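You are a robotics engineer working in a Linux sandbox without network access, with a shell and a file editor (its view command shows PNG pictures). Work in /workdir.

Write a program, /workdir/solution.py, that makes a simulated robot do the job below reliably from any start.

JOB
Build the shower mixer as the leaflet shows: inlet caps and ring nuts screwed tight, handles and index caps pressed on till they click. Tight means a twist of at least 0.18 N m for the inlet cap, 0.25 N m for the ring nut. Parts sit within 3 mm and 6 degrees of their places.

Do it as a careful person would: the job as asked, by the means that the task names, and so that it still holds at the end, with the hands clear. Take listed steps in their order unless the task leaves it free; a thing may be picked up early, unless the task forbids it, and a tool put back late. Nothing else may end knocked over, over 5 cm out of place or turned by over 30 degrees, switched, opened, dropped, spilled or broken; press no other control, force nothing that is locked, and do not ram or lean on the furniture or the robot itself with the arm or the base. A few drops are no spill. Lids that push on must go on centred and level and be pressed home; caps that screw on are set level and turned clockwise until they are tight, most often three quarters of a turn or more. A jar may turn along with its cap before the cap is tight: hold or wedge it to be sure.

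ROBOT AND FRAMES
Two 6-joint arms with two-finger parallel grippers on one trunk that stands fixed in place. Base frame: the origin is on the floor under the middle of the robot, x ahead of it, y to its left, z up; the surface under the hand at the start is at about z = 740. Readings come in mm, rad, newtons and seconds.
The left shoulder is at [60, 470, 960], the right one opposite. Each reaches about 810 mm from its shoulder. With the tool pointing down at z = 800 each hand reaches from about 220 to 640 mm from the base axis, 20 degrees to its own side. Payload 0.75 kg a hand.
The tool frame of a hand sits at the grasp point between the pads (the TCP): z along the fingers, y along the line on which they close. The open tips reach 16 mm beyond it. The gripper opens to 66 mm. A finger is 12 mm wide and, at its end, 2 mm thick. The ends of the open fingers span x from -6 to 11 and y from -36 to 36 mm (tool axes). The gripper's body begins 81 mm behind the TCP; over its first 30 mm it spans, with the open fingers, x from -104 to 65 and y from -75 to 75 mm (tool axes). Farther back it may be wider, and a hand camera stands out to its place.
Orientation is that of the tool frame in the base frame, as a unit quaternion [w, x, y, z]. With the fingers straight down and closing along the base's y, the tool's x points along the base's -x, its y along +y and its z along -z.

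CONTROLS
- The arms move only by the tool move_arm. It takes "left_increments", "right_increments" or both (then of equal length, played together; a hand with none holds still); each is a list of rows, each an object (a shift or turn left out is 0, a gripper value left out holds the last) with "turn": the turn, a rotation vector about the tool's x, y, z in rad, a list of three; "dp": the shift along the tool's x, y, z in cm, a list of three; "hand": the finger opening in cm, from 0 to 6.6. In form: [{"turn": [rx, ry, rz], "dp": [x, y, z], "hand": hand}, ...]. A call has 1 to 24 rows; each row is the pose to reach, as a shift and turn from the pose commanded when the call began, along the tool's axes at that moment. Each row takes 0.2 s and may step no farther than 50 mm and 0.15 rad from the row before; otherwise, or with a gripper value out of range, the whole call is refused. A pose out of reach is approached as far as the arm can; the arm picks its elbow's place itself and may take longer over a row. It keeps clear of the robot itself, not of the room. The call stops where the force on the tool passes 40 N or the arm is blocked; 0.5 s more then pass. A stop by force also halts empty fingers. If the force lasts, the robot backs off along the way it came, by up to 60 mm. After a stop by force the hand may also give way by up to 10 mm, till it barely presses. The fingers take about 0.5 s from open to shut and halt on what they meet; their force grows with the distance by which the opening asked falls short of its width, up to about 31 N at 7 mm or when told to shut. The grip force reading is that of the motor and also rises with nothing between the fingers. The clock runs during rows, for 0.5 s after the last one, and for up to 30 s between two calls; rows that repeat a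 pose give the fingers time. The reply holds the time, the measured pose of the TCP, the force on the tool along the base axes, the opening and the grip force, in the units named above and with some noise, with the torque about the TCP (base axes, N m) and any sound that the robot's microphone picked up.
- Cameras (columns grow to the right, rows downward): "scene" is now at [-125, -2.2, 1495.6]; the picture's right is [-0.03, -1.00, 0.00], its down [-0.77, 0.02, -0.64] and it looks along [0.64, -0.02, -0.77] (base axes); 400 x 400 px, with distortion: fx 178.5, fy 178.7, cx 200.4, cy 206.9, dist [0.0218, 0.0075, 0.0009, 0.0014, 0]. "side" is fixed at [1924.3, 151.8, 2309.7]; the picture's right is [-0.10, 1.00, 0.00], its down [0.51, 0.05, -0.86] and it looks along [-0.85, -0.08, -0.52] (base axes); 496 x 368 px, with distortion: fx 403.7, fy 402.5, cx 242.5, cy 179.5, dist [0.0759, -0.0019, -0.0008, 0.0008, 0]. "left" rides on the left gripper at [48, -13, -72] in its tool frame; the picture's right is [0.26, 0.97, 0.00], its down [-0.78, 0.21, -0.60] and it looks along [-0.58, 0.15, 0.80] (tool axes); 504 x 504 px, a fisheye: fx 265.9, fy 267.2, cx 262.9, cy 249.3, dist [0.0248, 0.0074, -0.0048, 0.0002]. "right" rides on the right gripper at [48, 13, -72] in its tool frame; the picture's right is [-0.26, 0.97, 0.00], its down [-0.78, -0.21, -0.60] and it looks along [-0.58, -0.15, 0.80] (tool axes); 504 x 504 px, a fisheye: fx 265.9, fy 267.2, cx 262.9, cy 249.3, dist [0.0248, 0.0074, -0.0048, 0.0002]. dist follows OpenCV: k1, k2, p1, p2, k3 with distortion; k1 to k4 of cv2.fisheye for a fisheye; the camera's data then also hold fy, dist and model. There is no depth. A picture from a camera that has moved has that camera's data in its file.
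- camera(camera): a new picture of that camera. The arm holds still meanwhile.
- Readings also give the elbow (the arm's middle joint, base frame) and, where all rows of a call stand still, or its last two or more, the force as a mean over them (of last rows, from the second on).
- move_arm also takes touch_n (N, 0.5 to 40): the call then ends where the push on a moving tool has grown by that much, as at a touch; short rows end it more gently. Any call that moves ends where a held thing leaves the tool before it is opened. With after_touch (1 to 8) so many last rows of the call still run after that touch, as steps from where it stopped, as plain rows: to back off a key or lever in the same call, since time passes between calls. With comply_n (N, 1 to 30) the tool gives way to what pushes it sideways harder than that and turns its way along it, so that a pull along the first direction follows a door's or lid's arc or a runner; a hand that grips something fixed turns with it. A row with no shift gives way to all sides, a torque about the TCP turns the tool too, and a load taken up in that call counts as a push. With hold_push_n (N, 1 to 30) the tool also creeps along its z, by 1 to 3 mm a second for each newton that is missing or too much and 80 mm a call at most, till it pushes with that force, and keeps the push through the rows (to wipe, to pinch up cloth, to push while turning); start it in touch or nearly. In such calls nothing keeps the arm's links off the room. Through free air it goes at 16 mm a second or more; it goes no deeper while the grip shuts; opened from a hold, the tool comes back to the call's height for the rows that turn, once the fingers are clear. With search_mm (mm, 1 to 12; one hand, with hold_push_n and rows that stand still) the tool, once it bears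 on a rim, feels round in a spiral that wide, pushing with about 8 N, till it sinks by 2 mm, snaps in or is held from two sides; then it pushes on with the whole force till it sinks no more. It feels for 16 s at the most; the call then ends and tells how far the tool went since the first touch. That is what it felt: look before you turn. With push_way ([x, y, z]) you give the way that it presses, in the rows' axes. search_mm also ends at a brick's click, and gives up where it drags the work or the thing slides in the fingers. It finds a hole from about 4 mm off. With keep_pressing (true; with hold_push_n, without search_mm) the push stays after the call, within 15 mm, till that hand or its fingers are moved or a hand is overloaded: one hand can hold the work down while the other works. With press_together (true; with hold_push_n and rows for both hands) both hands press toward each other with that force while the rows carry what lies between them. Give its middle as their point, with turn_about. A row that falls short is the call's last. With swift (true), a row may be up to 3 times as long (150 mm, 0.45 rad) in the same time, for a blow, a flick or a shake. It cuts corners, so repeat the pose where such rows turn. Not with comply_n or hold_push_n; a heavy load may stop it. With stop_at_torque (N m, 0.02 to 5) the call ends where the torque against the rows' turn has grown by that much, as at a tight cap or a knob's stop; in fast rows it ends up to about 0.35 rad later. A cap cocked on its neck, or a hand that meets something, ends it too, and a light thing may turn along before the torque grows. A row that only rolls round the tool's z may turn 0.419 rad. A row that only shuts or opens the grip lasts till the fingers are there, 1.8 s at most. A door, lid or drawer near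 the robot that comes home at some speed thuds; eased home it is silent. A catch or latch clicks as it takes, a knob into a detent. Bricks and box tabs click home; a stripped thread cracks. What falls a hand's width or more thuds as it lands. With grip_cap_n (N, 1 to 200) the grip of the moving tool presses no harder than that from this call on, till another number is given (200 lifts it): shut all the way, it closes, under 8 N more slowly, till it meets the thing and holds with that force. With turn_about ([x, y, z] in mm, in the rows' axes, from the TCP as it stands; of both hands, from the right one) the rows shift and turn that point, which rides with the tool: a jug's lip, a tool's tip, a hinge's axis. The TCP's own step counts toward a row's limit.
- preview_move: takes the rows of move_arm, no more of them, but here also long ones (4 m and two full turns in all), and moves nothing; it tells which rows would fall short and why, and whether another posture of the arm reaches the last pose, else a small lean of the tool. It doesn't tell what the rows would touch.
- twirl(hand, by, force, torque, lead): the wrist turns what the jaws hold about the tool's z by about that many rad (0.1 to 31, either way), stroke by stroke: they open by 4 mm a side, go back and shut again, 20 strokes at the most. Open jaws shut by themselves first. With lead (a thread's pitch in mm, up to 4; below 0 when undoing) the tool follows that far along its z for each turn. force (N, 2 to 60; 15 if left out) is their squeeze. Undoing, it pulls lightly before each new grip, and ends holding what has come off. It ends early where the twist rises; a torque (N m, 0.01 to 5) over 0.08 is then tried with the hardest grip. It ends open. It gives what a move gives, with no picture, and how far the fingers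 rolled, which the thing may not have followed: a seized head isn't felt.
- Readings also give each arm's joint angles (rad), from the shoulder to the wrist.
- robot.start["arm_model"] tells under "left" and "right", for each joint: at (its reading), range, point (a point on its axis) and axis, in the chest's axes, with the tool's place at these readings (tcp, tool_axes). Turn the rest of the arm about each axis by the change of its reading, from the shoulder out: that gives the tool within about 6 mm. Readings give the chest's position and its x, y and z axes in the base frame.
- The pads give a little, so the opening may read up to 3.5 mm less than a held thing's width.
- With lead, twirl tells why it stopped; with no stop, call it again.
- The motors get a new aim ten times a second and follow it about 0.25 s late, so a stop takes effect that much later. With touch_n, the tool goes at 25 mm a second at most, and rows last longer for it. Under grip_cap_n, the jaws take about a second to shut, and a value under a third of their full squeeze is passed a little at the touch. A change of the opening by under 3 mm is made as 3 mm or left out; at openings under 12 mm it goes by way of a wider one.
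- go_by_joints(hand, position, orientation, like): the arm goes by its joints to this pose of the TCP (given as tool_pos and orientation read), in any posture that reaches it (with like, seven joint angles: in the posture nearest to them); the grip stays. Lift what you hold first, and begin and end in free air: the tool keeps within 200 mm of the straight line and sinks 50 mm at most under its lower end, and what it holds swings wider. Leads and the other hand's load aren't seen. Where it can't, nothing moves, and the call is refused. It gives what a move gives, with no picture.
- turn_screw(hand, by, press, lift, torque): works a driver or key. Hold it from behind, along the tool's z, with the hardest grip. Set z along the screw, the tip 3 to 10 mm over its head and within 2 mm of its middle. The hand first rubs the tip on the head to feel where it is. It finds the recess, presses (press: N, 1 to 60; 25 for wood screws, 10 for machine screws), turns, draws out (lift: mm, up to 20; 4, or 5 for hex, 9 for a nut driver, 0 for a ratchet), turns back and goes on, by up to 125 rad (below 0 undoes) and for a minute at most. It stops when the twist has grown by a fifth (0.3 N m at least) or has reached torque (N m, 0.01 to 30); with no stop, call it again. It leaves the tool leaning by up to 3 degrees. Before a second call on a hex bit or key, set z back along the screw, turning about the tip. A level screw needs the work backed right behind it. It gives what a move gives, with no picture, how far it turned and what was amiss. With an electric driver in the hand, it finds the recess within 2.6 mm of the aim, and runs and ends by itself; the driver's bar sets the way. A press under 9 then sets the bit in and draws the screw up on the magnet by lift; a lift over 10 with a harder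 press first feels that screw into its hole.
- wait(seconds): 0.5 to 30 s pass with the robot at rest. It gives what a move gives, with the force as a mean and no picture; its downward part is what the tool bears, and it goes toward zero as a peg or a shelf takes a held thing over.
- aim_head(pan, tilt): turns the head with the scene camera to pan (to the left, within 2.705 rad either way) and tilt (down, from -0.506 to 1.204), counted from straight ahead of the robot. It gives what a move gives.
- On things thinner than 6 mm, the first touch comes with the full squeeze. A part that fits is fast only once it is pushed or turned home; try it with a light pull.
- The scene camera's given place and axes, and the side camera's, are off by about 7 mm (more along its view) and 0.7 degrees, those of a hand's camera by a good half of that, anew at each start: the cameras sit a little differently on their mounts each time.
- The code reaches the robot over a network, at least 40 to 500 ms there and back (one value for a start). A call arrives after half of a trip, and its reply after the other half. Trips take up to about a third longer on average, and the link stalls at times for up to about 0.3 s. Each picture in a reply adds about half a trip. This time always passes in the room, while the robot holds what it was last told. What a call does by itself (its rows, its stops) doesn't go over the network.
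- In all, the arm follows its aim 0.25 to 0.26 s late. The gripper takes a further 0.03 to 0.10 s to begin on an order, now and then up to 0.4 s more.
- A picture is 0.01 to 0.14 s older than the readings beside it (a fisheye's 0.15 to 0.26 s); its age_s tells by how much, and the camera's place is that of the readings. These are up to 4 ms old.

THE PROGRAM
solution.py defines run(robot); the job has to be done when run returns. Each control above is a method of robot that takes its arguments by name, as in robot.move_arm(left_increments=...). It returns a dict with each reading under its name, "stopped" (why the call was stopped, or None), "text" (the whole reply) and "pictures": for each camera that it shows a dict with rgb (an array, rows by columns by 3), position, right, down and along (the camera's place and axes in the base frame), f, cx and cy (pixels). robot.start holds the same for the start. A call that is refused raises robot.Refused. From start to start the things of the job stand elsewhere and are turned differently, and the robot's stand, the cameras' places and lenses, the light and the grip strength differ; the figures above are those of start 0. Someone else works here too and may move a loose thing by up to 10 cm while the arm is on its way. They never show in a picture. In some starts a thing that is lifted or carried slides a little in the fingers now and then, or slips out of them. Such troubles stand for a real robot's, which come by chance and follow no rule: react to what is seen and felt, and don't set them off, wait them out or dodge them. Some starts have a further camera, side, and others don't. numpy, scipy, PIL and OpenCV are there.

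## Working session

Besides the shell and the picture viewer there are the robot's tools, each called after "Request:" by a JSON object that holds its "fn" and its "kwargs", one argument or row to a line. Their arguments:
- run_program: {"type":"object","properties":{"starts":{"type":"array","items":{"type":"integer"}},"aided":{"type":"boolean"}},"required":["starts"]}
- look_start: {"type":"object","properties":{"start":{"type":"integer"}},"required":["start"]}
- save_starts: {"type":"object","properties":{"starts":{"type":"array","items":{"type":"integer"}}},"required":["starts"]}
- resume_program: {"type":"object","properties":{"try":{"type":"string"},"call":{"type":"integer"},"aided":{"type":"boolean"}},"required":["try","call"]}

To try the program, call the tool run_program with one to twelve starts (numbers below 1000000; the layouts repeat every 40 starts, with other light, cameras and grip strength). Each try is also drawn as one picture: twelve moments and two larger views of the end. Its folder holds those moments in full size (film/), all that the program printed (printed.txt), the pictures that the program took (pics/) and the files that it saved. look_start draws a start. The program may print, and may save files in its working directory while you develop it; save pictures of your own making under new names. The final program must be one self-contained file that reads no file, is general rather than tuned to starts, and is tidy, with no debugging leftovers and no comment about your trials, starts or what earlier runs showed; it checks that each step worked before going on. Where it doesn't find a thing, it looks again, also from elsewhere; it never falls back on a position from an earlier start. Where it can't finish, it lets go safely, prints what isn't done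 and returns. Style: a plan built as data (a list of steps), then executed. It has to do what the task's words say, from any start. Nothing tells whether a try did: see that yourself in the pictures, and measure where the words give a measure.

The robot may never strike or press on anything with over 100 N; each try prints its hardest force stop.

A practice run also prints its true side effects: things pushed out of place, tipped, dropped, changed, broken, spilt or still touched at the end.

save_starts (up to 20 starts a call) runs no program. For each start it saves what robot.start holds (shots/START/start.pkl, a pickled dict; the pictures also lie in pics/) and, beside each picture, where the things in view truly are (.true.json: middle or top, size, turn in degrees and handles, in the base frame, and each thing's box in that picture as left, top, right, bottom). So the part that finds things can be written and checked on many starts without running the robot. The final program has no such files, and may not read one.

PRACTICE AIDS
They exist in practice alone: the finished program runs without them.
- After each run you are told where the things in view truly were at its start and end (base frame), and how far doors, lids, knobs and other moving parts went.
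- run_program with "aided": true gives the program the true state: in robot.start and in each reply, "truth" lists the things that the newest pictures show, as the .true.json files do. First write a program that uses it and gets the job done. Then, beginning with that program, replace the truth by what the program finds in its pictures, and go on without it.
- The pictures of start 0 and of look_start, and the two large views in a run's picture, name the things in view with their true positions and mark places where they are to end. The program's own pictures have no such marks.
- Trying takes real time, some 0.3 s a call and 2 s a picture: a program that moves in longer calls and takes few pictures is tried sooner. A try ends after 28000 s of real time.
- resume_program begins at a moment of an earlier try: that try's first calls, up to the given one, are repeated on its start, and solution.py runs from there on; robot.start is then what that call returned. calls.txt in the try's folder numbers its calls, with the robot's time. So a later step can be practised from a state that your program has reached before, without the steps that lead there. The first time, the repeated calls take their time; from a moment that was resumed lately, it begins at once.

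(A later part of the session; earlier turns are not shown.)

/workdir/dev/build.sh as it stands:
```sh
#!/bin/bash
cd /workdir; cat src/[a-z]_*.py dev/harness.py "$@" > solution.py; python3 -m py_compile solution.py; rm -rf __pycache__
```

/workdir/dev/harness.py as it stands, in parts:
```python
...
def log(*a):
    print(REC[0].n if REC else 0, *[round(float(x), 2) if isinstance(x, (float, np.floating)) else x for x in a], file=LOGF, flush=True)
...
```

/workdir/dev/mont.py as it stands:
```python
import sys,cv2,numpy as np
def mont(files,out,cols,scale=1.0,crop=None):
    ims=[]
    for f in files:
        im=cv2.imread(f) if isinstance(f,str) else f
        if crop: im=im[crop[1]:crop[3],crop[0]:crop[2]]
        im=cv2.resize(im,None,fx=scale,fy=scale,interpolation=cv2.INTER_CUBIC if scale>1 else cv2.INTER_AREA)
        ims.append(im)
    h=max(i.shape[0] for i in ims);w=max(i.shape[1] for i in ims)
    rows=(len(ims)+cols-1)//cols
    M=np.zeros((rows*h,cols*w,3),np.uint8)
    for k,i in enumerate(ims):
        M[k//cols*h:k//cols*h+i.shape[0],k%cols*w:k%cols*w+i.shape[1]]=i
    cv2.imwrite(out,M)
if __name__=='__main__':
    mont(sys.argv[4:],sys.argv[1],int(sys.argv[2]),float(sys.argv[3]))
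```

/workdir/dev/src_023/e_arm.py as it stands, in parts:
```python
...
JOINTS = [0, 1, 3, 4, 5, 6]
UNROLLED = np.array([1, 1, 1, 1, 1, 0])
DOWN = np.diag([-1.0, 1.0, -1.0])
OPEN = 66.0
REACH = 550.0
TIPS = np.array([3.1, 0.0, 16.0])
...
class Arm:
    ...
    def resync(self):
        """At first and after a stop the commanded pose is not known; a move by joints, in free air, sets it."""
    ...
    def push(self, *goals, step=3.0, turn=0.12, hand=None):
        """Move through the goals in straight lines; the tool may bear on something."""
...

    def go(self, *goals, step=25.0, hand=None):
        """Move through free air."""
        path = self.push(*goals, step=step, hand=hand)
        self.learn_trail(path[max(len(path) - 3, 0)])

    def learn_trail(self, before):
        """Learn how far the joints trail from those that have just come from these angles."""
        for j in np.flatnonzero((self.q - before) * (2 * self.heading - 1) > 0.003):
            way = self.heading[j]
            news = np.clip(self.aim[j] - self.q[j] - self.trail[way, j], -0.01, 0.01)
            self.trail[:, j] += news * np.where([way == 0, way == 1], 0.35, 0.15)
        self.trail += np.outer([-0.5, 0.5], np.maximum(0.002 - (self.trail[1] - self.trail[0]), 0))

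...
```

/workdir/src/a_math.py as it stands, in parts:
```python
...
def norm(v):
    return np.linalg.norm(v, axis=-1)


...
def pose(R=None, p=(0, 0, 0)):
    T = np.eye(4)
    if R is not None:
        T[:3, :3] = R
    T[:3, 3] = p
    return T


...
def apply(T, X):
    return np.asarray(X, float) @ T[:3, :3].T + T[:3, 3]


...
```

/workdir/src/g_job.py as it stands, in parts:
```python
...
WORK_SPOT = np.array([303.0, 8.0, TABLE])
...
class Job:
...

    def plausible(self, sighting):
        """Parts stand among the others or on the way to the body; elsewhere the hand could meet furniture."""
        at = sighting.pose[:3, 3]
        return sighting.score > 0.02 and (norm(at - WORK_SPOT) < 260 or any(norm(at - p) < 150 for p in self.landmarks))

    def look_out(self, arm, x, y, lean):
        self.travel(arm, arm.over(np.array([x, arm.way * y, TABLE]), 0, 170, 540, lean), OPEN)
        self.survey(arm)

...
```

```bash
cd /workdir/dev && cat > t_off.py <<'E'
from common import *
import glob
np.set_printoptions(suppress=True, linewidth=250, precision=2)
allr=[]
for d in sorted(glob.glob('../runs/02[034]_start*')):
    try: P=pickle.load(open(d+'/plays.pkl','rb'))
    except Exception as e: continue
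    R=np.array([(p['aim']-p['q'])*1000 for p in P if apply(p['tool'],TIPS)[2]>860 and p['gap']>3])
    allr.append(R)
    print(d[8:], len(R), 'min',R.min(0).round(0),'max',R.max(0).round(0))
R=np.vstack(allr)
for q in (0.1,1,50,99,99.9): print(q,np.percentile(R,q,axis=0).round(0))
E
python3 t_off.py
```

```text
020_start13 71 min [ -7. -52. -21. -10. -10.  -8.] max [ 5.  1.  6.  8. 12. 10.]
020_start14 72 min [ -9. -85. -27.  -5. -20.  -7.] max [11.  4. 37.  7. 17. 12.]
020_start15 76 min [ -7. -59. -31.  -7. -12. -10.] max [ 8.  5. 10.  7. 20. 10.]
020_start17 70 min [ -5. -55. -26.  -8. -15. -11.] max [ 6.  1.  7. 11. 12.  7.]
020_start18 26 min [-32. -58. -33. -10. -68. -17.] max [ 8. 64. 21.  5. 10. 12.]
020_start19 70 min [ -7. -54. -33.  -4. -10.  -7.] max [ 6.  1.  4.  7. 15.  9.]
020_start2 68 min [-13. -58. -38.  -6. -10. -16.] max [ 5.  2.  8. 12. 22. 10.]
020_start20 70 min [ -8. -56. -27.  -6.  -8.  -9.] max [ 4.  4.  7.  7. 12. 10.]
020_start23 70 min [-19. -59. -57.  -6. -10. -19.] max [ 9.  5. 11.  9. 22.  9.]
020_start7 68 min [-11. -62. -28.  -8. -15.  -9.] max [ 7.  6. 16.  9. 13. 11.]
023_start66 74 min [ -9. -56. -88. -27. -14. -42.] max [ 9. 48.  8. 13. 42. 10.]
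023_start69 83 min [ -8. -58. -36.  -9. -13. -10.] max [ 8.  3. 10.  9. 21. 11.]
023_start72 68 min [ -9. -59. -29.  -3. -20. -18.] max [ 9.  4. 13. 14. 16. 12.]
023_start75 82 min [-10. -76. -31.  -6. -22.  -8.] max [ 9.  9. 26.  7. 20. 10.]
023_start76 70 min [ -9. -57. -45.  -7. -16. -13.] max [ 7. 14. 25.  9. 18. 11.]
023_start77 105 min [ -7. -64. -27. -18. -20. -12.] max [ 9.  2. 26.  6. 15. 20.]
024_start41 68 min [-15. -65. -27.  -2. -27. -21.] max [ 8.  9. 34. 12. 13.  8.]
024_start42 68 min [ -6. -64. -25.  -7. -11.  -8.] max [ 6.  5.  8.  7. 13. 13.]
024_start43 68 min [ -8. -55. -27.  -4. -11. -11.] max [ 5.  2.  9. 11. 14. 11.]
024_start44 70 min [ -7. -64. -29.  -6. -12. -10.] max [ 6.  2.  7.  9. 14.  8.]
024_start45 68 min [-13. -55. -33.  -4. -13. -14.] max [ 6.  5.  8. 11. 14. 16.]
024_start46 71 min [ -6. -56. -29.  -8. -13. -10.] max [ 8.  4.  8.  7. 14. 14.]
024_start47 72 min [ -8. -53. -24.  -8. -16.  -9.] max [ 5.  1.  3.  7. 11. 13.]
024_start48 71 min [ -6. -56. -35. -10. -12.  -9.] max [ 5.  0. 10.  5. 18. 11.]
024_start49 82 min [ -9. -65. -26. -12. -15. -10.] max [ 5.  3. 15.  9. 13.  9.]
024_start50 88 min [ -16.  -56.  -32.   -5. -199.  -17.] max [  6.  64. 133.   7.  13.   8.]
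024_start51 75 min [ -8. -72. -28.  -9. -15. -10.] max [14.  4. 13.  8. 16. 12.]
024_start52 68 min [ -9. -62. -35.  -6. -14. -10.] max [ 7.  5. 16.  8. 16.  8.]
0.1 [ -16.  -72.  -57.  -18. -147.  -21.]
1 [ -9. -59. -30.  -7. -73. -14.]
50 [  0. -10.  -8.   1.   1.  -1.]
99 [ 7. 17. 32.  9. 15. 10.]
99.9 [10. 52. 77. 13. 22. 14.]
```

```bash
cd /workdir/dev && cat > t_off2.py <<'E'
from common import *
import glob
np.set_printoptions(suppress=True, linewidth=250, precision=2)
for d in ('020_start18','023_start66','024_start50','020_start14','023_start75','020_start23'):
    P=pickle.load(open('../runs/'+d+'/plays.pkl','rb'))
    print(d)
    n=0
    for i,p in enumerate(P):
        r=(p['aim']-p['q'])*1000
        if apply(p['tool'],TIPS)[2]>835 and (abs(r[3:5]).max()>35 or r[1]>25 or r[1]<-75 or r[2]<-55):
            for pp in P[max(i-1,0):i+1] if n==0 else [p]:
                print('  ',pp['call'],pp['tag'],pp['side'],apply(pp['tool'],TIPS).round(1),'q',pp['q'].round(2),'aim-q',((pp['aim']-pp['q'])*1000).round(0),pp['stopped'])
            n+=1
            if n>3: break
E
python3 t_off2.py
```

```text
020_start18
   103 mesh strainer left [530.1 145.8 883.9] q [ 0.6   0.64  1.19  0.03  1.02 -0.01] aim-q [  0.  -2. -26.   3.  10.  -7.] None
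   105 mesh strainer left [669.3 524.8 861.5] q [-0.09  0.76  1.06  0.04  0.95  0.  ] aim-q [-32.  64.  21. -10. -68. -17.] stopped in row 15 (left hand): the force on the tool passed its limit at 40 N (the readings are from after the stop); the commanded pose is now the measured one
   108 mesh strainer left [678.2 522.2 852.4] q [-0.09  0.78  1.07  0.04  0.88 -0.01] aim-q [-36.  49.  11. -11.  -3.  -9.] None
023_start66
   688 ring nut left [347.5   0.7 791.6] q [ 1.02  0.86  1.06  0.04  1.24 -0.21] aim-q [  4.   6. -32. -19.  33. -77.] None
   690 ring nut left [347.5   3.  839.8] q [ 1.01  0.78  1.06  0.05  1.31 -0.17] aim-q [  5. -24. -66. -11.  51. -33.] None
   691 ring nut left [343.8   8.1 837.5] q [1.02 0.66 1.29 0.03 1.07 0.07] aim-q [  5. -28. -38.  -8.  39. -32.] None
   694 chrome sleeve left [282.3 340.4 941. ] q [ 0.51 -0.28  2.22  0.04  1.22  0.57] aim-q [ -6.  21. -69. -27.  40. -36.] None
   849 red handle right [257.5 -11.8 845.2] q [ 1.17  0.61  1.35 -0.    1.18  0.05] aim-q [  3.  26.   2.   1. -19.  -3.] None
024_start50
   857 cover plate right [ 615.7 -266.   868.4] q [ 0.36  0.95  0.64 -0.05  1.47  0.33] aim-q [ -1. -52. -23.   1.   9.   3.] None
   859 cover plate right [ 374.  -225.8  877.4] q [ 0.69  0.22  1.87 -0.09  0.97  0.75] aim-q [ 131.  162.  241.  -49. -398.  148.] stopped in row 9 (right hand): the held thing left the tool; the commanded pose is now the measured one
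   873 cover plate right [183.2  22.2 836.1] q [ 1.33  0.56  1.47 -0.02  0.96 -0.02] aim-q [ -1.  26.  18.  -1. -49.  -3.] None
   875 cover plate right [180.7  17.3 839.8] q [ 1.33  0.56  1.45 -0.02  1.01 -0.01] aim-q [ -1. -19.  11.  -0. -52.  -4.] None
   876 cover plate right [180.8  17.7 840.6] q [ 1.33  0.56  1.45 -0.02  1.01 -0.01] aim-q [ -1. -18.  12.   0. -53.  -4.] None
020_start14
   826 cover plate right [ 629.1 -271.3  750.3] q [ 0.36  1.06  0.83 -0.1   1.14  0.33] aim-q [  0. -24.  15.  -1.  -9.   7.] None
   827 cover plate right [ 630.3 -270.3  867.7] q [ 0.36  0.97  0.62 -0.1   1.46  0.31] aim-q [  1. -85.  37.   6. -20.   2.] None
   989 red index cap right [346.2   6.9 852.6] q [ 1.03  0.77  1.03 -0.03  1.29 -0.08] aim-q [  6.   6.  24.   4. -36.   0.] None
   1022 blue index cap right [263.   16.3 852.1] q [ 1.17  0.72  1.12 -0.03  1.33 -0.09] aim-q [  6.   7.  21.   3. -36.   2.] None
023_start75
   809 cover plate right [ 632.5 -265.7  749.6] q [ 0.36  1.06  0.83 -0.03  1.11  0.31] aim-q [ -3. -17.   5.  -3.  -4.   5.] None
   810 cover plate right [ 632.5 -266.   866.2] q [ 0.36  0.96  0.62 -0.03  1.43  0.3 ] aim-q [ -4. -76.  26.  -1. -22.  -3.] None
   924 blue handle right [309.4  55.9 846.4] q [ 1.13  0.74  1.11  0.02  1.07 -0.02] aim-q [  2.  28.  12.   3. -23.   6.] None
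   962 red index cap right [343.  -22.  851.2] q [ 1.    0.71  1.14  0.02  1.29 -0.01] aim-q [  2.  26.  18.  -0. -41.   8.] None
   1000 blue index cap right [309.9  56.3 852.4] q [ 1.13  0.75  1.08  0.02  1.1  -0.01] aim-q [ -6.  26.   7.   1. -21.   4.] None
020_start23
   814 cover plate right [ 632.4 -288.6  746.5] q [0.33 1.05 0.85 0.   1.1  0.38] aim-q [ -2. -10. -25.   1.   9.  -2.] None
   815 cover plate right [ 628.9 -290.   866.7] q [0.33 0.9  0.74 0.01 1.38 0.36] aim-q [ -1. -34. -57.   1.  22.  -5.] None
```

```bash
cd /workdir/dev && python3 - <<'E'
from common import *
np.set_printoptions(suppress=True, linewidth=250, precision=2)
P=pickle.load(open('../runs/023_start66/plays.pkl','rb'))
for p in P:
    if 640<=p['call']<=700: print(p['call'],p['side'],apply(p['tool'],TIPS).round(1),'q5 %.2f'%p['q'][5],'aim-q',((p['aim']-p['q'])*1000).round(0),p['gap'],p['F'].round(0),'%.2f'%p['M'][2],(p['stopped'] or '')[:90])
E
grep -n -E '^(6[5-9][0-9]) ' ../runs/023_start66/log.txt | grep -E 'CALL|TROUBLE|twists|DONE' | cut -c1-250; sed -n '686,696p' ../runs/023_start66/calls.txt
```

```text
640 left [346.3   5.  792.2] q5 2.80 aim-q [ -1. -47.  -6.  -7.   8.   1.] 54.7 [ 10. -17.  -4.] 0.04 
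641 left [346.3   3.4 792.7] q5 2.80 aim-q [ -2. -47.  -6.   1.  -2.   1.] 54.7 [ 5. -6. -4.] -0.03 
642 left [346.5   3.4 792.9] q5 2.80 aim-q [ -2. -46.  -6.   1.  -2.   1.] 38.0 [  8. -13.  -0.] 0.01 
643 left [346.6   3.4 792.5] q5 1.93 aim-q [  0.   0. -16.  -0.   2. -11.] 38.0 [-11.  18.   4.] 0.08 
644 left [346.8   3.4 792.3] q5 1.05 aim-q [  3.   1. -19.   0.   6.  -9.] 38.0 [-10.  17.   3.] 0.05 
645 left [346.7   3.3 792.2] q5 0.19 aim-q [  3.  -1. -15.  -0.   2. -13.] 38.0 [-10.  16.   4.] 0.07 
646 left [346.3   3.3 791.7] q5 -0.69 aim-q [  3. -40.  -7.  -3.   7.  -7.] 38.0 [ 6. -8. -0.] 0.02 
647 left [346.4   3.4 791.7] q5 -1.57 aim-q [  3. -40.  -7.  -2.   7.  -3.] 38.0 [  6. -12.   1.] 0.09 
648 left [346.5   3.4 791.4] q5 -2.44 aim-q [  0. -44.  -1.  -1.   1. -10.] 38.0 [ 2. -3. -1.] 0.07 
649 left [346.4   3.6 791.6] q5 -2.45 aim-q [  1. -44.  -0.  -2.  -1.   0.] 54.0 [ 2. -2. -4.] 0.03 
650 left [346.4   2.2 792.1] q5 -2.44 aim-q [  2. -11.  -3.  -4.  -5.   3.] 54.0 [-9. 16.  1.] 0.02 
651 left [341.4   4.5 791.9] q5 0.45 aim-q [  1. -11.  -2.  -2.  -2.  11.] 54.0 [-2.  3.  3.] -0.02 
652 left [344.1  -0.3 790.8] q5 2.84 aim-q [  0. -12.  -5.  -2.   1.   7.] 54.0 [-1.  2.  1.] -0.06 
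653 left [344.6   4.5 790.3] q5 2.80 aim-q [ -3. -43. -12.  -2.   8.  -5.] 54.0 [ 11. -18.  -4.] 0.00 
654 left [344.8   5.1 790.8] q5 2.80 aim-q [ -2. -43. -13.  -5.   4.   1.] 54.0 [-4.  4. -4.] 0.03 
655 left [346.9   4.  793.1] q5 2.80 aim-q [ -2. -42. -12.  -2.  -1.  -0.] 54.0 [-2.  4. -4.] 0.02 
656 left [346.6   3.7 793.4] q5 2.80 aim-q [ -2. -42. -12.  -4.  -1.  -0.] 38.0 [-0. -0. -2.] 0.02 
657 left [346.9   3.7 793.2] q5 1.93 aim-q [ -1.   3. -19.   1.   4. -11.] 38.0 [-10.  16.   5.] 0.08 
658 left [347.4   3.3 792.8] q5 1.05 aim-q [  3.  -2. -11.  -1.  -1.  -7.] 38.0 [-9. 15.  5.] 0.02 
659 left [347.2   2.8 792.7] q5 0.18 aim-q [  2.  -3. -10.  -1.  -1.  -7.] 38.0 [-12.  20.   5.] 0.07 
660 left [346.4   2.9 792.2] q5 -0.68 aim-q [  2. -43.   1.  -4.  -0. -15.] 38.0 [ 11. -16.  -0.] 0.21 
661 left [346.3   3.  792.3] q5 -0.70 aim-q [  2. -41.  -3.  -4.   3.   0.] 54.0 [ 10. -13.  -2.] -0.02 
662 left [346.3   2.8 791.4] q5 -0.70 aim-q [  1.  -8. -10.  -3.   0.   6.] 54.0 [-8. 15.  1.] -0.03 
663 left [344.1   1.7 791.4] q5 0.28 aim-q [ 1. -8. -9. -1.  2.  9.] 54.0 [-6. 11.  1.] 0.03 
664 left [345.5   2.1 791.4] q5 0.24 aim-q [ -3.  -6. -14.   1.   6.  -0.] 54.0 [-7. 12.  1.] 0.01 
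665 left [346.6   3.2 792.1] q5 0.24 aim-q [ -1.  -7. -11.  -9.   4.   5.] 54.0 [-7. 10.  2.] 0.04 
666 left [346.9   3.4 792.1] q5 0.24 aim-q [ -1. -10.  -6.  -6.  -1.   4.] 38.0 [-11.  15.  -1.] 0.01 
667 left [347.4   2.9 791.9] q5 0.18 aim-q [  1.  -8.  -2.  -5.  -8. -15.] 37.6 [ 3. -5. 10.] 0.18 
668 left [347.7   2.  791.6] q5 0.10 aim-q [  1.  -9.  -2.  -7.  -3. -17.] 37.6 [-9. 13.  2.] 0.26 
669 left [347.8   1.8 791.6] q5 0.04 aim-q [  2.  -9.  -2.  -8.  -2. -25.] 37.6 [-5.  7.  5.] 0.36 
670 left [348.    1.7 791.6] q5 -0.03 aim-q [  2.  -9.  -1.  -7.  -3. -31.] 37.6 [-6.  7.  1.] 0.48 
671 left [348.    1.3 791.5] q5 -0.10 aim-q [  2. -10.  -0.  -8.  -1. -37.] 37.6 [-0. -1.  5.] 0.58 
672 left [348.    0.5 791.7] q5 -0.17 aim-q [  2.  -9.  -1. -11.   2. -42.] 37.6 [-2. -0.  4.] 0.65 
673 left [347.9  -0.3 791.5] q5 -0.24 aim-q [  2. -10.  -0. -14.   5. -41.] 38.0 [-0. -4.  4.] 0.64 
674 left [347.8  -0.  791.6] q5 -0.25 aim-q [  1. -10.   1. -12.   2. -40.] 54.0 [-2.  5. -0.] 0.05 
676 left [344.9   4.6 789.5] q5 -0.21 aim-q [  4. -31. -38. -12.  42. -32.] 54.0 [  8. -14.  -4.] -0.02 
677 left [343.3   4.3 789.8] q5 0.32 aim-q [  4. -30. -39. -12.  39. -28.] 54.0 [  9. -14.  -4.] 0.03 
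678 left [346.1   3.2 790.5] q5 0.28 aim-q [  2.   9. -46. -13.  38. -40.] 54.0 [-10.  14.   2.] 0.02 
679 left [346.8   2.8 792.7] q5 0.23 aim-q [  3.   6. -39. -18.  34. -41.] 54.0 [-11.  16.   1.] 0.03 
680 left [347.1   2.9 792.9] q5 0.23 aim-q [  3.   7. -39. -17.  34. -40.] 38.0 [-0.  1.  6.] -0.01 
681 left [347.4   2.5 792.7] q5 0.22 aim-q [  4.   6. -28. -14.  20. -60.] 38.0 [ 2. -3. 11.] 0.29 
682 left [348.2   1.7 792.2] q5 0.15 aim-q [  6.   6. -29. -16.  27. -63.] 38.0 [-2.  1.  6.] 0.46 
683 left [348.5   1.1 792. ] q5 0.08 aim-q [  6.   8. -33. -17.  34. -69.] 38.0 [ 5. -9.  8.] 0.44 
684 left [348.3   1.  791.9] q5 0.00 aim-q [  5.   7. -33. -17.  34. -63.] 38.0 [-2.  2.  3.] 0.47 
685 left [348.3   1.2 791.9] q5 -0.08 aim-q [  6.   7. -33. -18.  34. -57.] 37.6 [ 4. -8.  6.] 0.26 
686 left [348.    1.1 791.7] q5 -0.15 aim-q [  5.   7. -32. -19.  33. -61.] 37.6 [-1.  1.  3.] 0.39 
687 left [347.9   0.4 791.5] q5 -0.21 aim-q [  5.   7. -34. -19.  37. -78.] 37.6 [  5. -10.   7.] 0.53 
688 left [347.5   0.7 791.6] q5 -0.21 aim-q [  4.   6. -32. -19.  33. -77.] 54.7 [-1.  4. -0.] 0.00 
690 left [347.5   3.  839.8] q5 -0.17 aim-q [  5. -24. -66. -11.  51. -33.] 54.7 [-2.  2. -6.] 0.02 
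691 left [343.8   8.1 837.5] q5 0.07 aim-q [  5. -28. -38.  -8.  39. -32.] 65.7 [  9. -15.  -3.] -0.05 
694 left [282.3 340.4 941. ] q5 0.57 aim-q [ -6.  21. -69. -27.  40. -36.] 65.7 [ 7. -6. -1.] 0.02 
695 right [ 522.4 -307.3  893.3] q5 0.04 aim-q [  3.  -3. -17.  -3.   2.   5.] 66.1 [-10.  -4.  -1.] -0.02 
697 right [ 629.4 -306.9  883. ] q5 0.05 aim-q [ -1.  -1. -12.  -3. -14.   3.] 66.1 [-14.  -4.   0.] -0.02 
699 right [ 577.  -393.1  814.8] q5 0.03 aim-q [ 8. -8.  0. -5. -1. 15.] 66.1 [3. 0. 5.] -0.02 
421:689    twists 0.65 0.53
424:693 DONE 9 ring nut t=1241 TRUE off [-0.6  0.2] z [47. 63.] tilt 0 yaw -173.0 body [293.  -6.] 8
686 1229.8 s move_arm
687 1231.9 s move_arm
688 1234.1 s move_arm
689 1234.4 s camera
690 1237.2 s move_arm
691 1239.0 s move_arm
692 1239.3 s camera
693 1241.1 s wait
694 1244.5 s move_arm
695 1247.2 s move_arm
696 1247.5 s camera
```

```bash
cd /workdir/dev && python3 - <<'E'
from common import *
import glob
np.set_printoptions(suppress=True, linewidth=250, precision=2)
allr=[]
lim=np.array([15,45,35,18,25,25])
for d in sorted(glob.glob('../runs/02[34]_start*')):
    try: P=pickle.load(open(d+'/plays.pkl','rb'))
    except Exception as e: continue
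    for i,p in enumerate(P[:-1]):
        if P[i+1]['call']>p['call']+1 and p['gap']>3:   # followed by a picture
            r=(p['aim']-p['q']-p['trail'].mean(0))*1000
            allr.append(r)
            if (abs(r)>lim).any() and apply(p['tool'],TIPS)[2]>800: print(d[8:],p['call'],p['tag'],apply(p['tool'],TIPS).round(),r.round())
R=np.array(allr); print(len(R))
for q in (0.5,2,50,98,99.5): print(q,np.percentile(R,q,axis=0).round(0))
E
```

```text
023_start66 691 ring nut [344.   8. 838.] [  3.  -4. -34.  -8.  40. -30.]
023_start69 664 ring nut [252.   7. 852.] [ -0.  -4.   1.  -2.   3. -27.]
023_start72 547 ring nut [260.  16. 852.] [  0.  -3.  -3.  -1.   2. -34.]
023_start72 669 ring nut [344.  11. 856.] [  0.   4.  -8.   1.   7. -27.]
023_start75 86 mesh strainer [455. 336. 821.] [-15.  29.   5.   6.  -6. -18.]
023_start75 590 ring nut [339. -32. 856.] [ -2.  -7.  10.   4.  -4. -31.]
023_start75 810 cover plate [ 632. -266.  866.] [ -2. -51.  27.   1. -20.  -7.]
023_start76 587 ring nut [348.  15. 856.] [  0.  -4.   8.   1.  -8. -29.]
023_start76 709 chrome sleeve [ 624. -309.  880.] [ -1.  34. -39.  -2.   9.   5.]
024_start41 587 ring nut [317. -36. 854.] [ -2. -13.  13.  -2.  -7. -32.]
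024_start42 524 ring nut [316.  53. 853.] [ -0.   1.  -8.   2.   5. -28.]
024_start44 555 ring nut [256.  13. 854.] [ -2.  -1.   0.   2.   1. -26.]
024_start45 544 ring nut [303.  53. 852.] [ -2.   1.  -4.   1.   5. -35.]
024_start46 542 ring nut [292.  49. 854.] [ -1.   2.  -3.   1.   6. -25.]
024_start46 661 ring nut [352.  -8. 803.] [  4.  -7.   9.  -7. -11. -34.]
024_start46 663 ring nut [354. -10. 854.] [  1.  -0.  -6.   1.   4. -33.]
024_start47 536 ring nut [255.  -5. 853.] [ -1.  -4.   2.   1.  -2. -40.]
024_start47 654 ring nut [336.  17. 853.] [ -1.  -5.   2.   1.  -4. -30.]
024_start48 543 ring nut [332. -25. 854.] [ -1.  -0.  -4.  -2.   5. -27.]
024_start49 651 ring nut [305.  49. 853.] [  2.   0.  -6.  -0.   4. -30.]
024_start50 632 ring nut [259.   2. 853.] [ -2.  -4.   1.   5.  -3. -27.]
024_start50 767 ring nut [342.  30. 853.] [  1.   3. -13.  -1.   4. -30.]
024_start50 873 cover plate [183.  22. 836.] [ -1.  48.  26.  -2. -50.  -5.]
024_start50 878 cover plate [ 522. -305.  908.] [ -2.  28.  25.  -5. -52.  -0.]
024_start50 880 cover plate [ 625. -307.  890.] [ -4.  34.  -1.   1. -38.  -5.]
024_start50 882 cover plate [ 565. -450.  903.] [ -5.  -7.  33.  -2. -43.  -3.]
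024_start50 884 cover plate [ 533. -148.  894.] [  6.  17.  17.  -4. -39.   3.]
024_start50 886 cover plate [ 356. -272.  908.] [ -3.   9.  25.  -1. -40.  -3.]
024_start50 888 cover plate [ 409. -234.  826.] [ -1.  43.   5.  -4. -41.  -3.]
024_start50 890 cover plate [346. -53. 898.] [ -1.  15.   9.   2. -29.  -3.]
024_start50 892 cover plate [185.  15. 837.] [  2.  54.  16.   0. -59.  -3.]
024_start50 897 cover plate [ 520. -307.  907.] [ -2.  32.  20.   3. -55.  -0.]
024_start50 899 cover plate [ 395. -237.  836.] [  1.  65.  13.   3. -72.  -2.]
024_start50 901 cover plate [ 623. -311.  887.] [  2.  35.  -6.   0. -42.   3.]
024_start50 903 cover plate [ 562. -451.  902.] [  0.  -5.  24.  -5. -51.   1.]
024_start50 905 cover plate [ 528. -149.  890.] [  1.  25.  -1.   1. -36.  -3.]
024_start50 907 cover plate [ 354. -273.  911.] [ -2.   7.  33.  -1. -62.  -4.]
024_start50 909 cover plate [ 404. -238.  826.] [ -3.  53.  -7.   3. -51. -11.]
024_start50 911 cover plate [346. -55. 895.] [  1.  11.  12.   1. -37.  -3.]
024_start50 913 cover plate [ 517. -308.  897.] [ -1.  23.   4.   1. -44.  -1.]
024_start50 915 cover plate [ 390. -240.  828.] [  0.  61. -13.  -2. -46.  -2.]
024_start50 917 cover plate [ 623. -308.  877.] [ -2.  19.  -4.   2. -29.  -5.]
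024_start50 921 cover plate [ 532. -149.  884.] [  6.   4.  18.  -3. -36.   0.]
024_start50 923 cover plate [ 357. -273.  906.] [  1.   3.  20.  -3. -35.   5.]
024_start50 925 cover plate [ 406. -238.  826.] [  3.  51. -13.   1. -37.  -1.]
024_start50 929 cover plate [183.  13. 836.] [  2.  51.  16.  -1. -57.  -1.]
024_start50 934 cover plate [ 518. -307.  906.] [ -3.  31.  22.  -1. -58.   0.]
024_start50 936 cover plate [ 391. -239.  840.] [ -3.  84.  -5.   5. -75.  -9.]
024_start50 938 cover plate [ 620. -311.  883.] [  2.  39. -17.  -2. -34.  -0.]
024_start50 940 cover plate [ 565. -452.  905.] [  0.  -7.  32.  -1. -51.  -1.]
024_start50 942 cover plate [ 529. -147.  888.] [ -2.  15.  15.   1. -40.  -7.]
024_start50 944 cover plate [ 355. -270.  916.] [-11.  15.  36.   5. -66. -15.]
024_start50 946 cover plate [ 406. -237.  833.] [ -4.  69. -14.   3. -49.  -6.]
024_start50 950 cover plate [182.  18. 837.] [ -4.  51.  21.   3. -67.  -6.]
024_start51 707 ring nut [344.  38. 855.] [ -1.   3.  -5.   5.   6. -31.]
024_start52 362 inlet cap [274. -12. 820.] [ -2.  -8.   4.   1.  -7. -26.]
024_start52 547 ring nut [338. -11. 855.] [ -1.   9. -19.  -1.  16. -34.]
2943
0.5 [ -8. -33. -24. -10. -47. -40.]
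2 [ -6. -28. -18.  -7. -15. -30.]
50 [ 0. 17.  2.  0. -1. -1.]
98 [ 5. 29. 18.  7. 11.  9.]
99.5 [ 7. 36. 25. 10. 15. 12.]
```

```bash
cd /workdir && python3 - <<'E'
import re
s=open('src/e_arm.py').read()
old=s[s.index('    def go(self'):s.index('    def learn_trail')]
new='''    def go(self, *goals, step=25.0, hand=None):
        """Move through free air. Joints that end far from their aim tell that the commanded pose is not
        the one reckoned with, as after a row that fell short."""
        path = self.push(*goals, step=step, hand=hand)
        if (np.abs(self.aim - self.q - self.trail.mean(0)) > ASTRAY).any():
            self.adrift = True
            self.resync()
            self.push(goals[-1], step=step)
        else:
            self.learn_trail(path[max(len(path) - 3, 0)])

'''
s=s.replace(old,new)
s=s.replace("UNROLLED = np.array([1, 1, 1, 1, 1, 0])\n","UNROLLED = np.array([1, 1, 1, 1, 1, 0])\nASTRAY = np.array([15, 45, 35, 18, 25, 25]) / 1000\n")
s=s.replace("            self.adrift = True\n            self.resync()\n","            log('   astray', (self.aim - self.q - self.trail.mean(0)) * 1000)  # DEV\n            self.adrift = True\n            self.resync()\n")
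open('src/e_arm.py','w').write(s)
s=open('src/g_job.py').read()
old=s[s.index('    def plausible'):s.index('    def look_out')]
new='''    def plausible(self, sighting):
        """Parts stand among the others or on the way to the body; elsewhere the hand could meet furniture."""
        at = sighting.pose[:3, 3]
        on_the_way = at[0] > 240 and norm(at - WORK_SPOT) < 260
        return sighting.score > 0.02 and (on_the_way or any(norm(at - p) < 150 for p in self.landmarks))

'''
s=s.replace(old,new)
open('src/g_job.py','w').write(s)
E
grep -h -E 'DONE (10|11|12) ' runs/02[034]_start*/log.txt | sed 's/.*DONE //; s/t=[0-9]* TRUE off//; s/z \[.*//' | awk '{print}' | sort | python3 -c "
import sys,re,numpy as np
D={}
for l in sys.stdin:
    m=re.match(r'(\d+) (.*?) +\[(.*)\]',l)
    if m: D.setdefault(m[1]+m[2],[]).append(np.hypot(*map(float,m[3].split())))
for k,v in D.items(): print(k,np.sort(v).round(1))
"
```

```text
10chrome sleeve [0.1 0.2 0.2 0.3 0.3 0.4 0.4 0.4 0.4 0.4 0.5 0.5 0.6 0.6 0.7 0.8 0.8 0.8
 0.9 1.  1.1 1.2 1.2 1.2 1.3 1.4 1.4]
11chrome sleeve [0.1 0.2 0.3 0.3 0.3 0.4 0.5 0.5 0.6 0.6 0.6 0.6 0.6 0.7 0.7 0.8 0.8 0.8
 0.8 0.9 0.9 1.  1.1 1.1 1.4 1.5 1.6]
12cover plate [0.  0.  0.  0.  0.9 1.  1.  1.  1.  1.  1.  1.  1.  1.  1.  1.  1.  1.4
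 1.4 1.4 1.4 2.2 2.2 2.2 2.3 2.3]
```

```bash
cd /workdir && dev/build.sh && cd dev && timeout 500 python3 mock.py 0 2>&1 | tail -5; cd .. && dev/build.sh
```

```text
    ~~~~~~~~~~~^^^^^
  File "/workdir/src/g_job.py", line 206, in survey
    seen = [s for s in spot_parts(view, sorted(wanted), self.after_mishap)
                       ~~~~~~~~~~^^^^^^^^^^^^^^^^^^^^^^^^^^^^^^^^^^^^^^^^^
TypeError: <lambda>() takes 2 positional arguments but 3 were given
```

```bash
cd /workdir/dev && grep -n "spot_parts" mock.py && sed -i 's/spot_parts *= *lambda view, *names/spot_parts = lambda view, names, fallen/; s/lambda v, *n:/lambda v, n, f:/' mock.py && grep -n "spot_parts" mock.py
```

```text
45:spot_parts=lambda v,names:[p for p in R.parts if p.name in names]
45:spot_parts=lambda v,names:[p for p in R.parts if p.name in names]
```

```bash
cd /workdir/dev && sed -i 's/spot_parts=lambda v,names:/spot_parts=lambda v,names,fallen:/' mock.py && timeout 550 python3 mock.py 0 2>&1 | tail -5; cd .. && dev/build.sh
```

```text
0 691 139 1393 The mixer is built.
mesh strainer [0.12 0.12]; inlet cap [0.12 0.13]; red cartridge [0.12 0.12]; blue cartridge [0.12 0.12]; ring nut [0.15 0.18]; chrome sleeve [0.28 0.29]; cover platew [0.04 0.04]; cover plate [0. 0.]; red handle [0.28 0.28]; blue handle [0.28 0.28]; red index cap [0.28 0.28]; blue index cap [0.28 0.28]; 
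```

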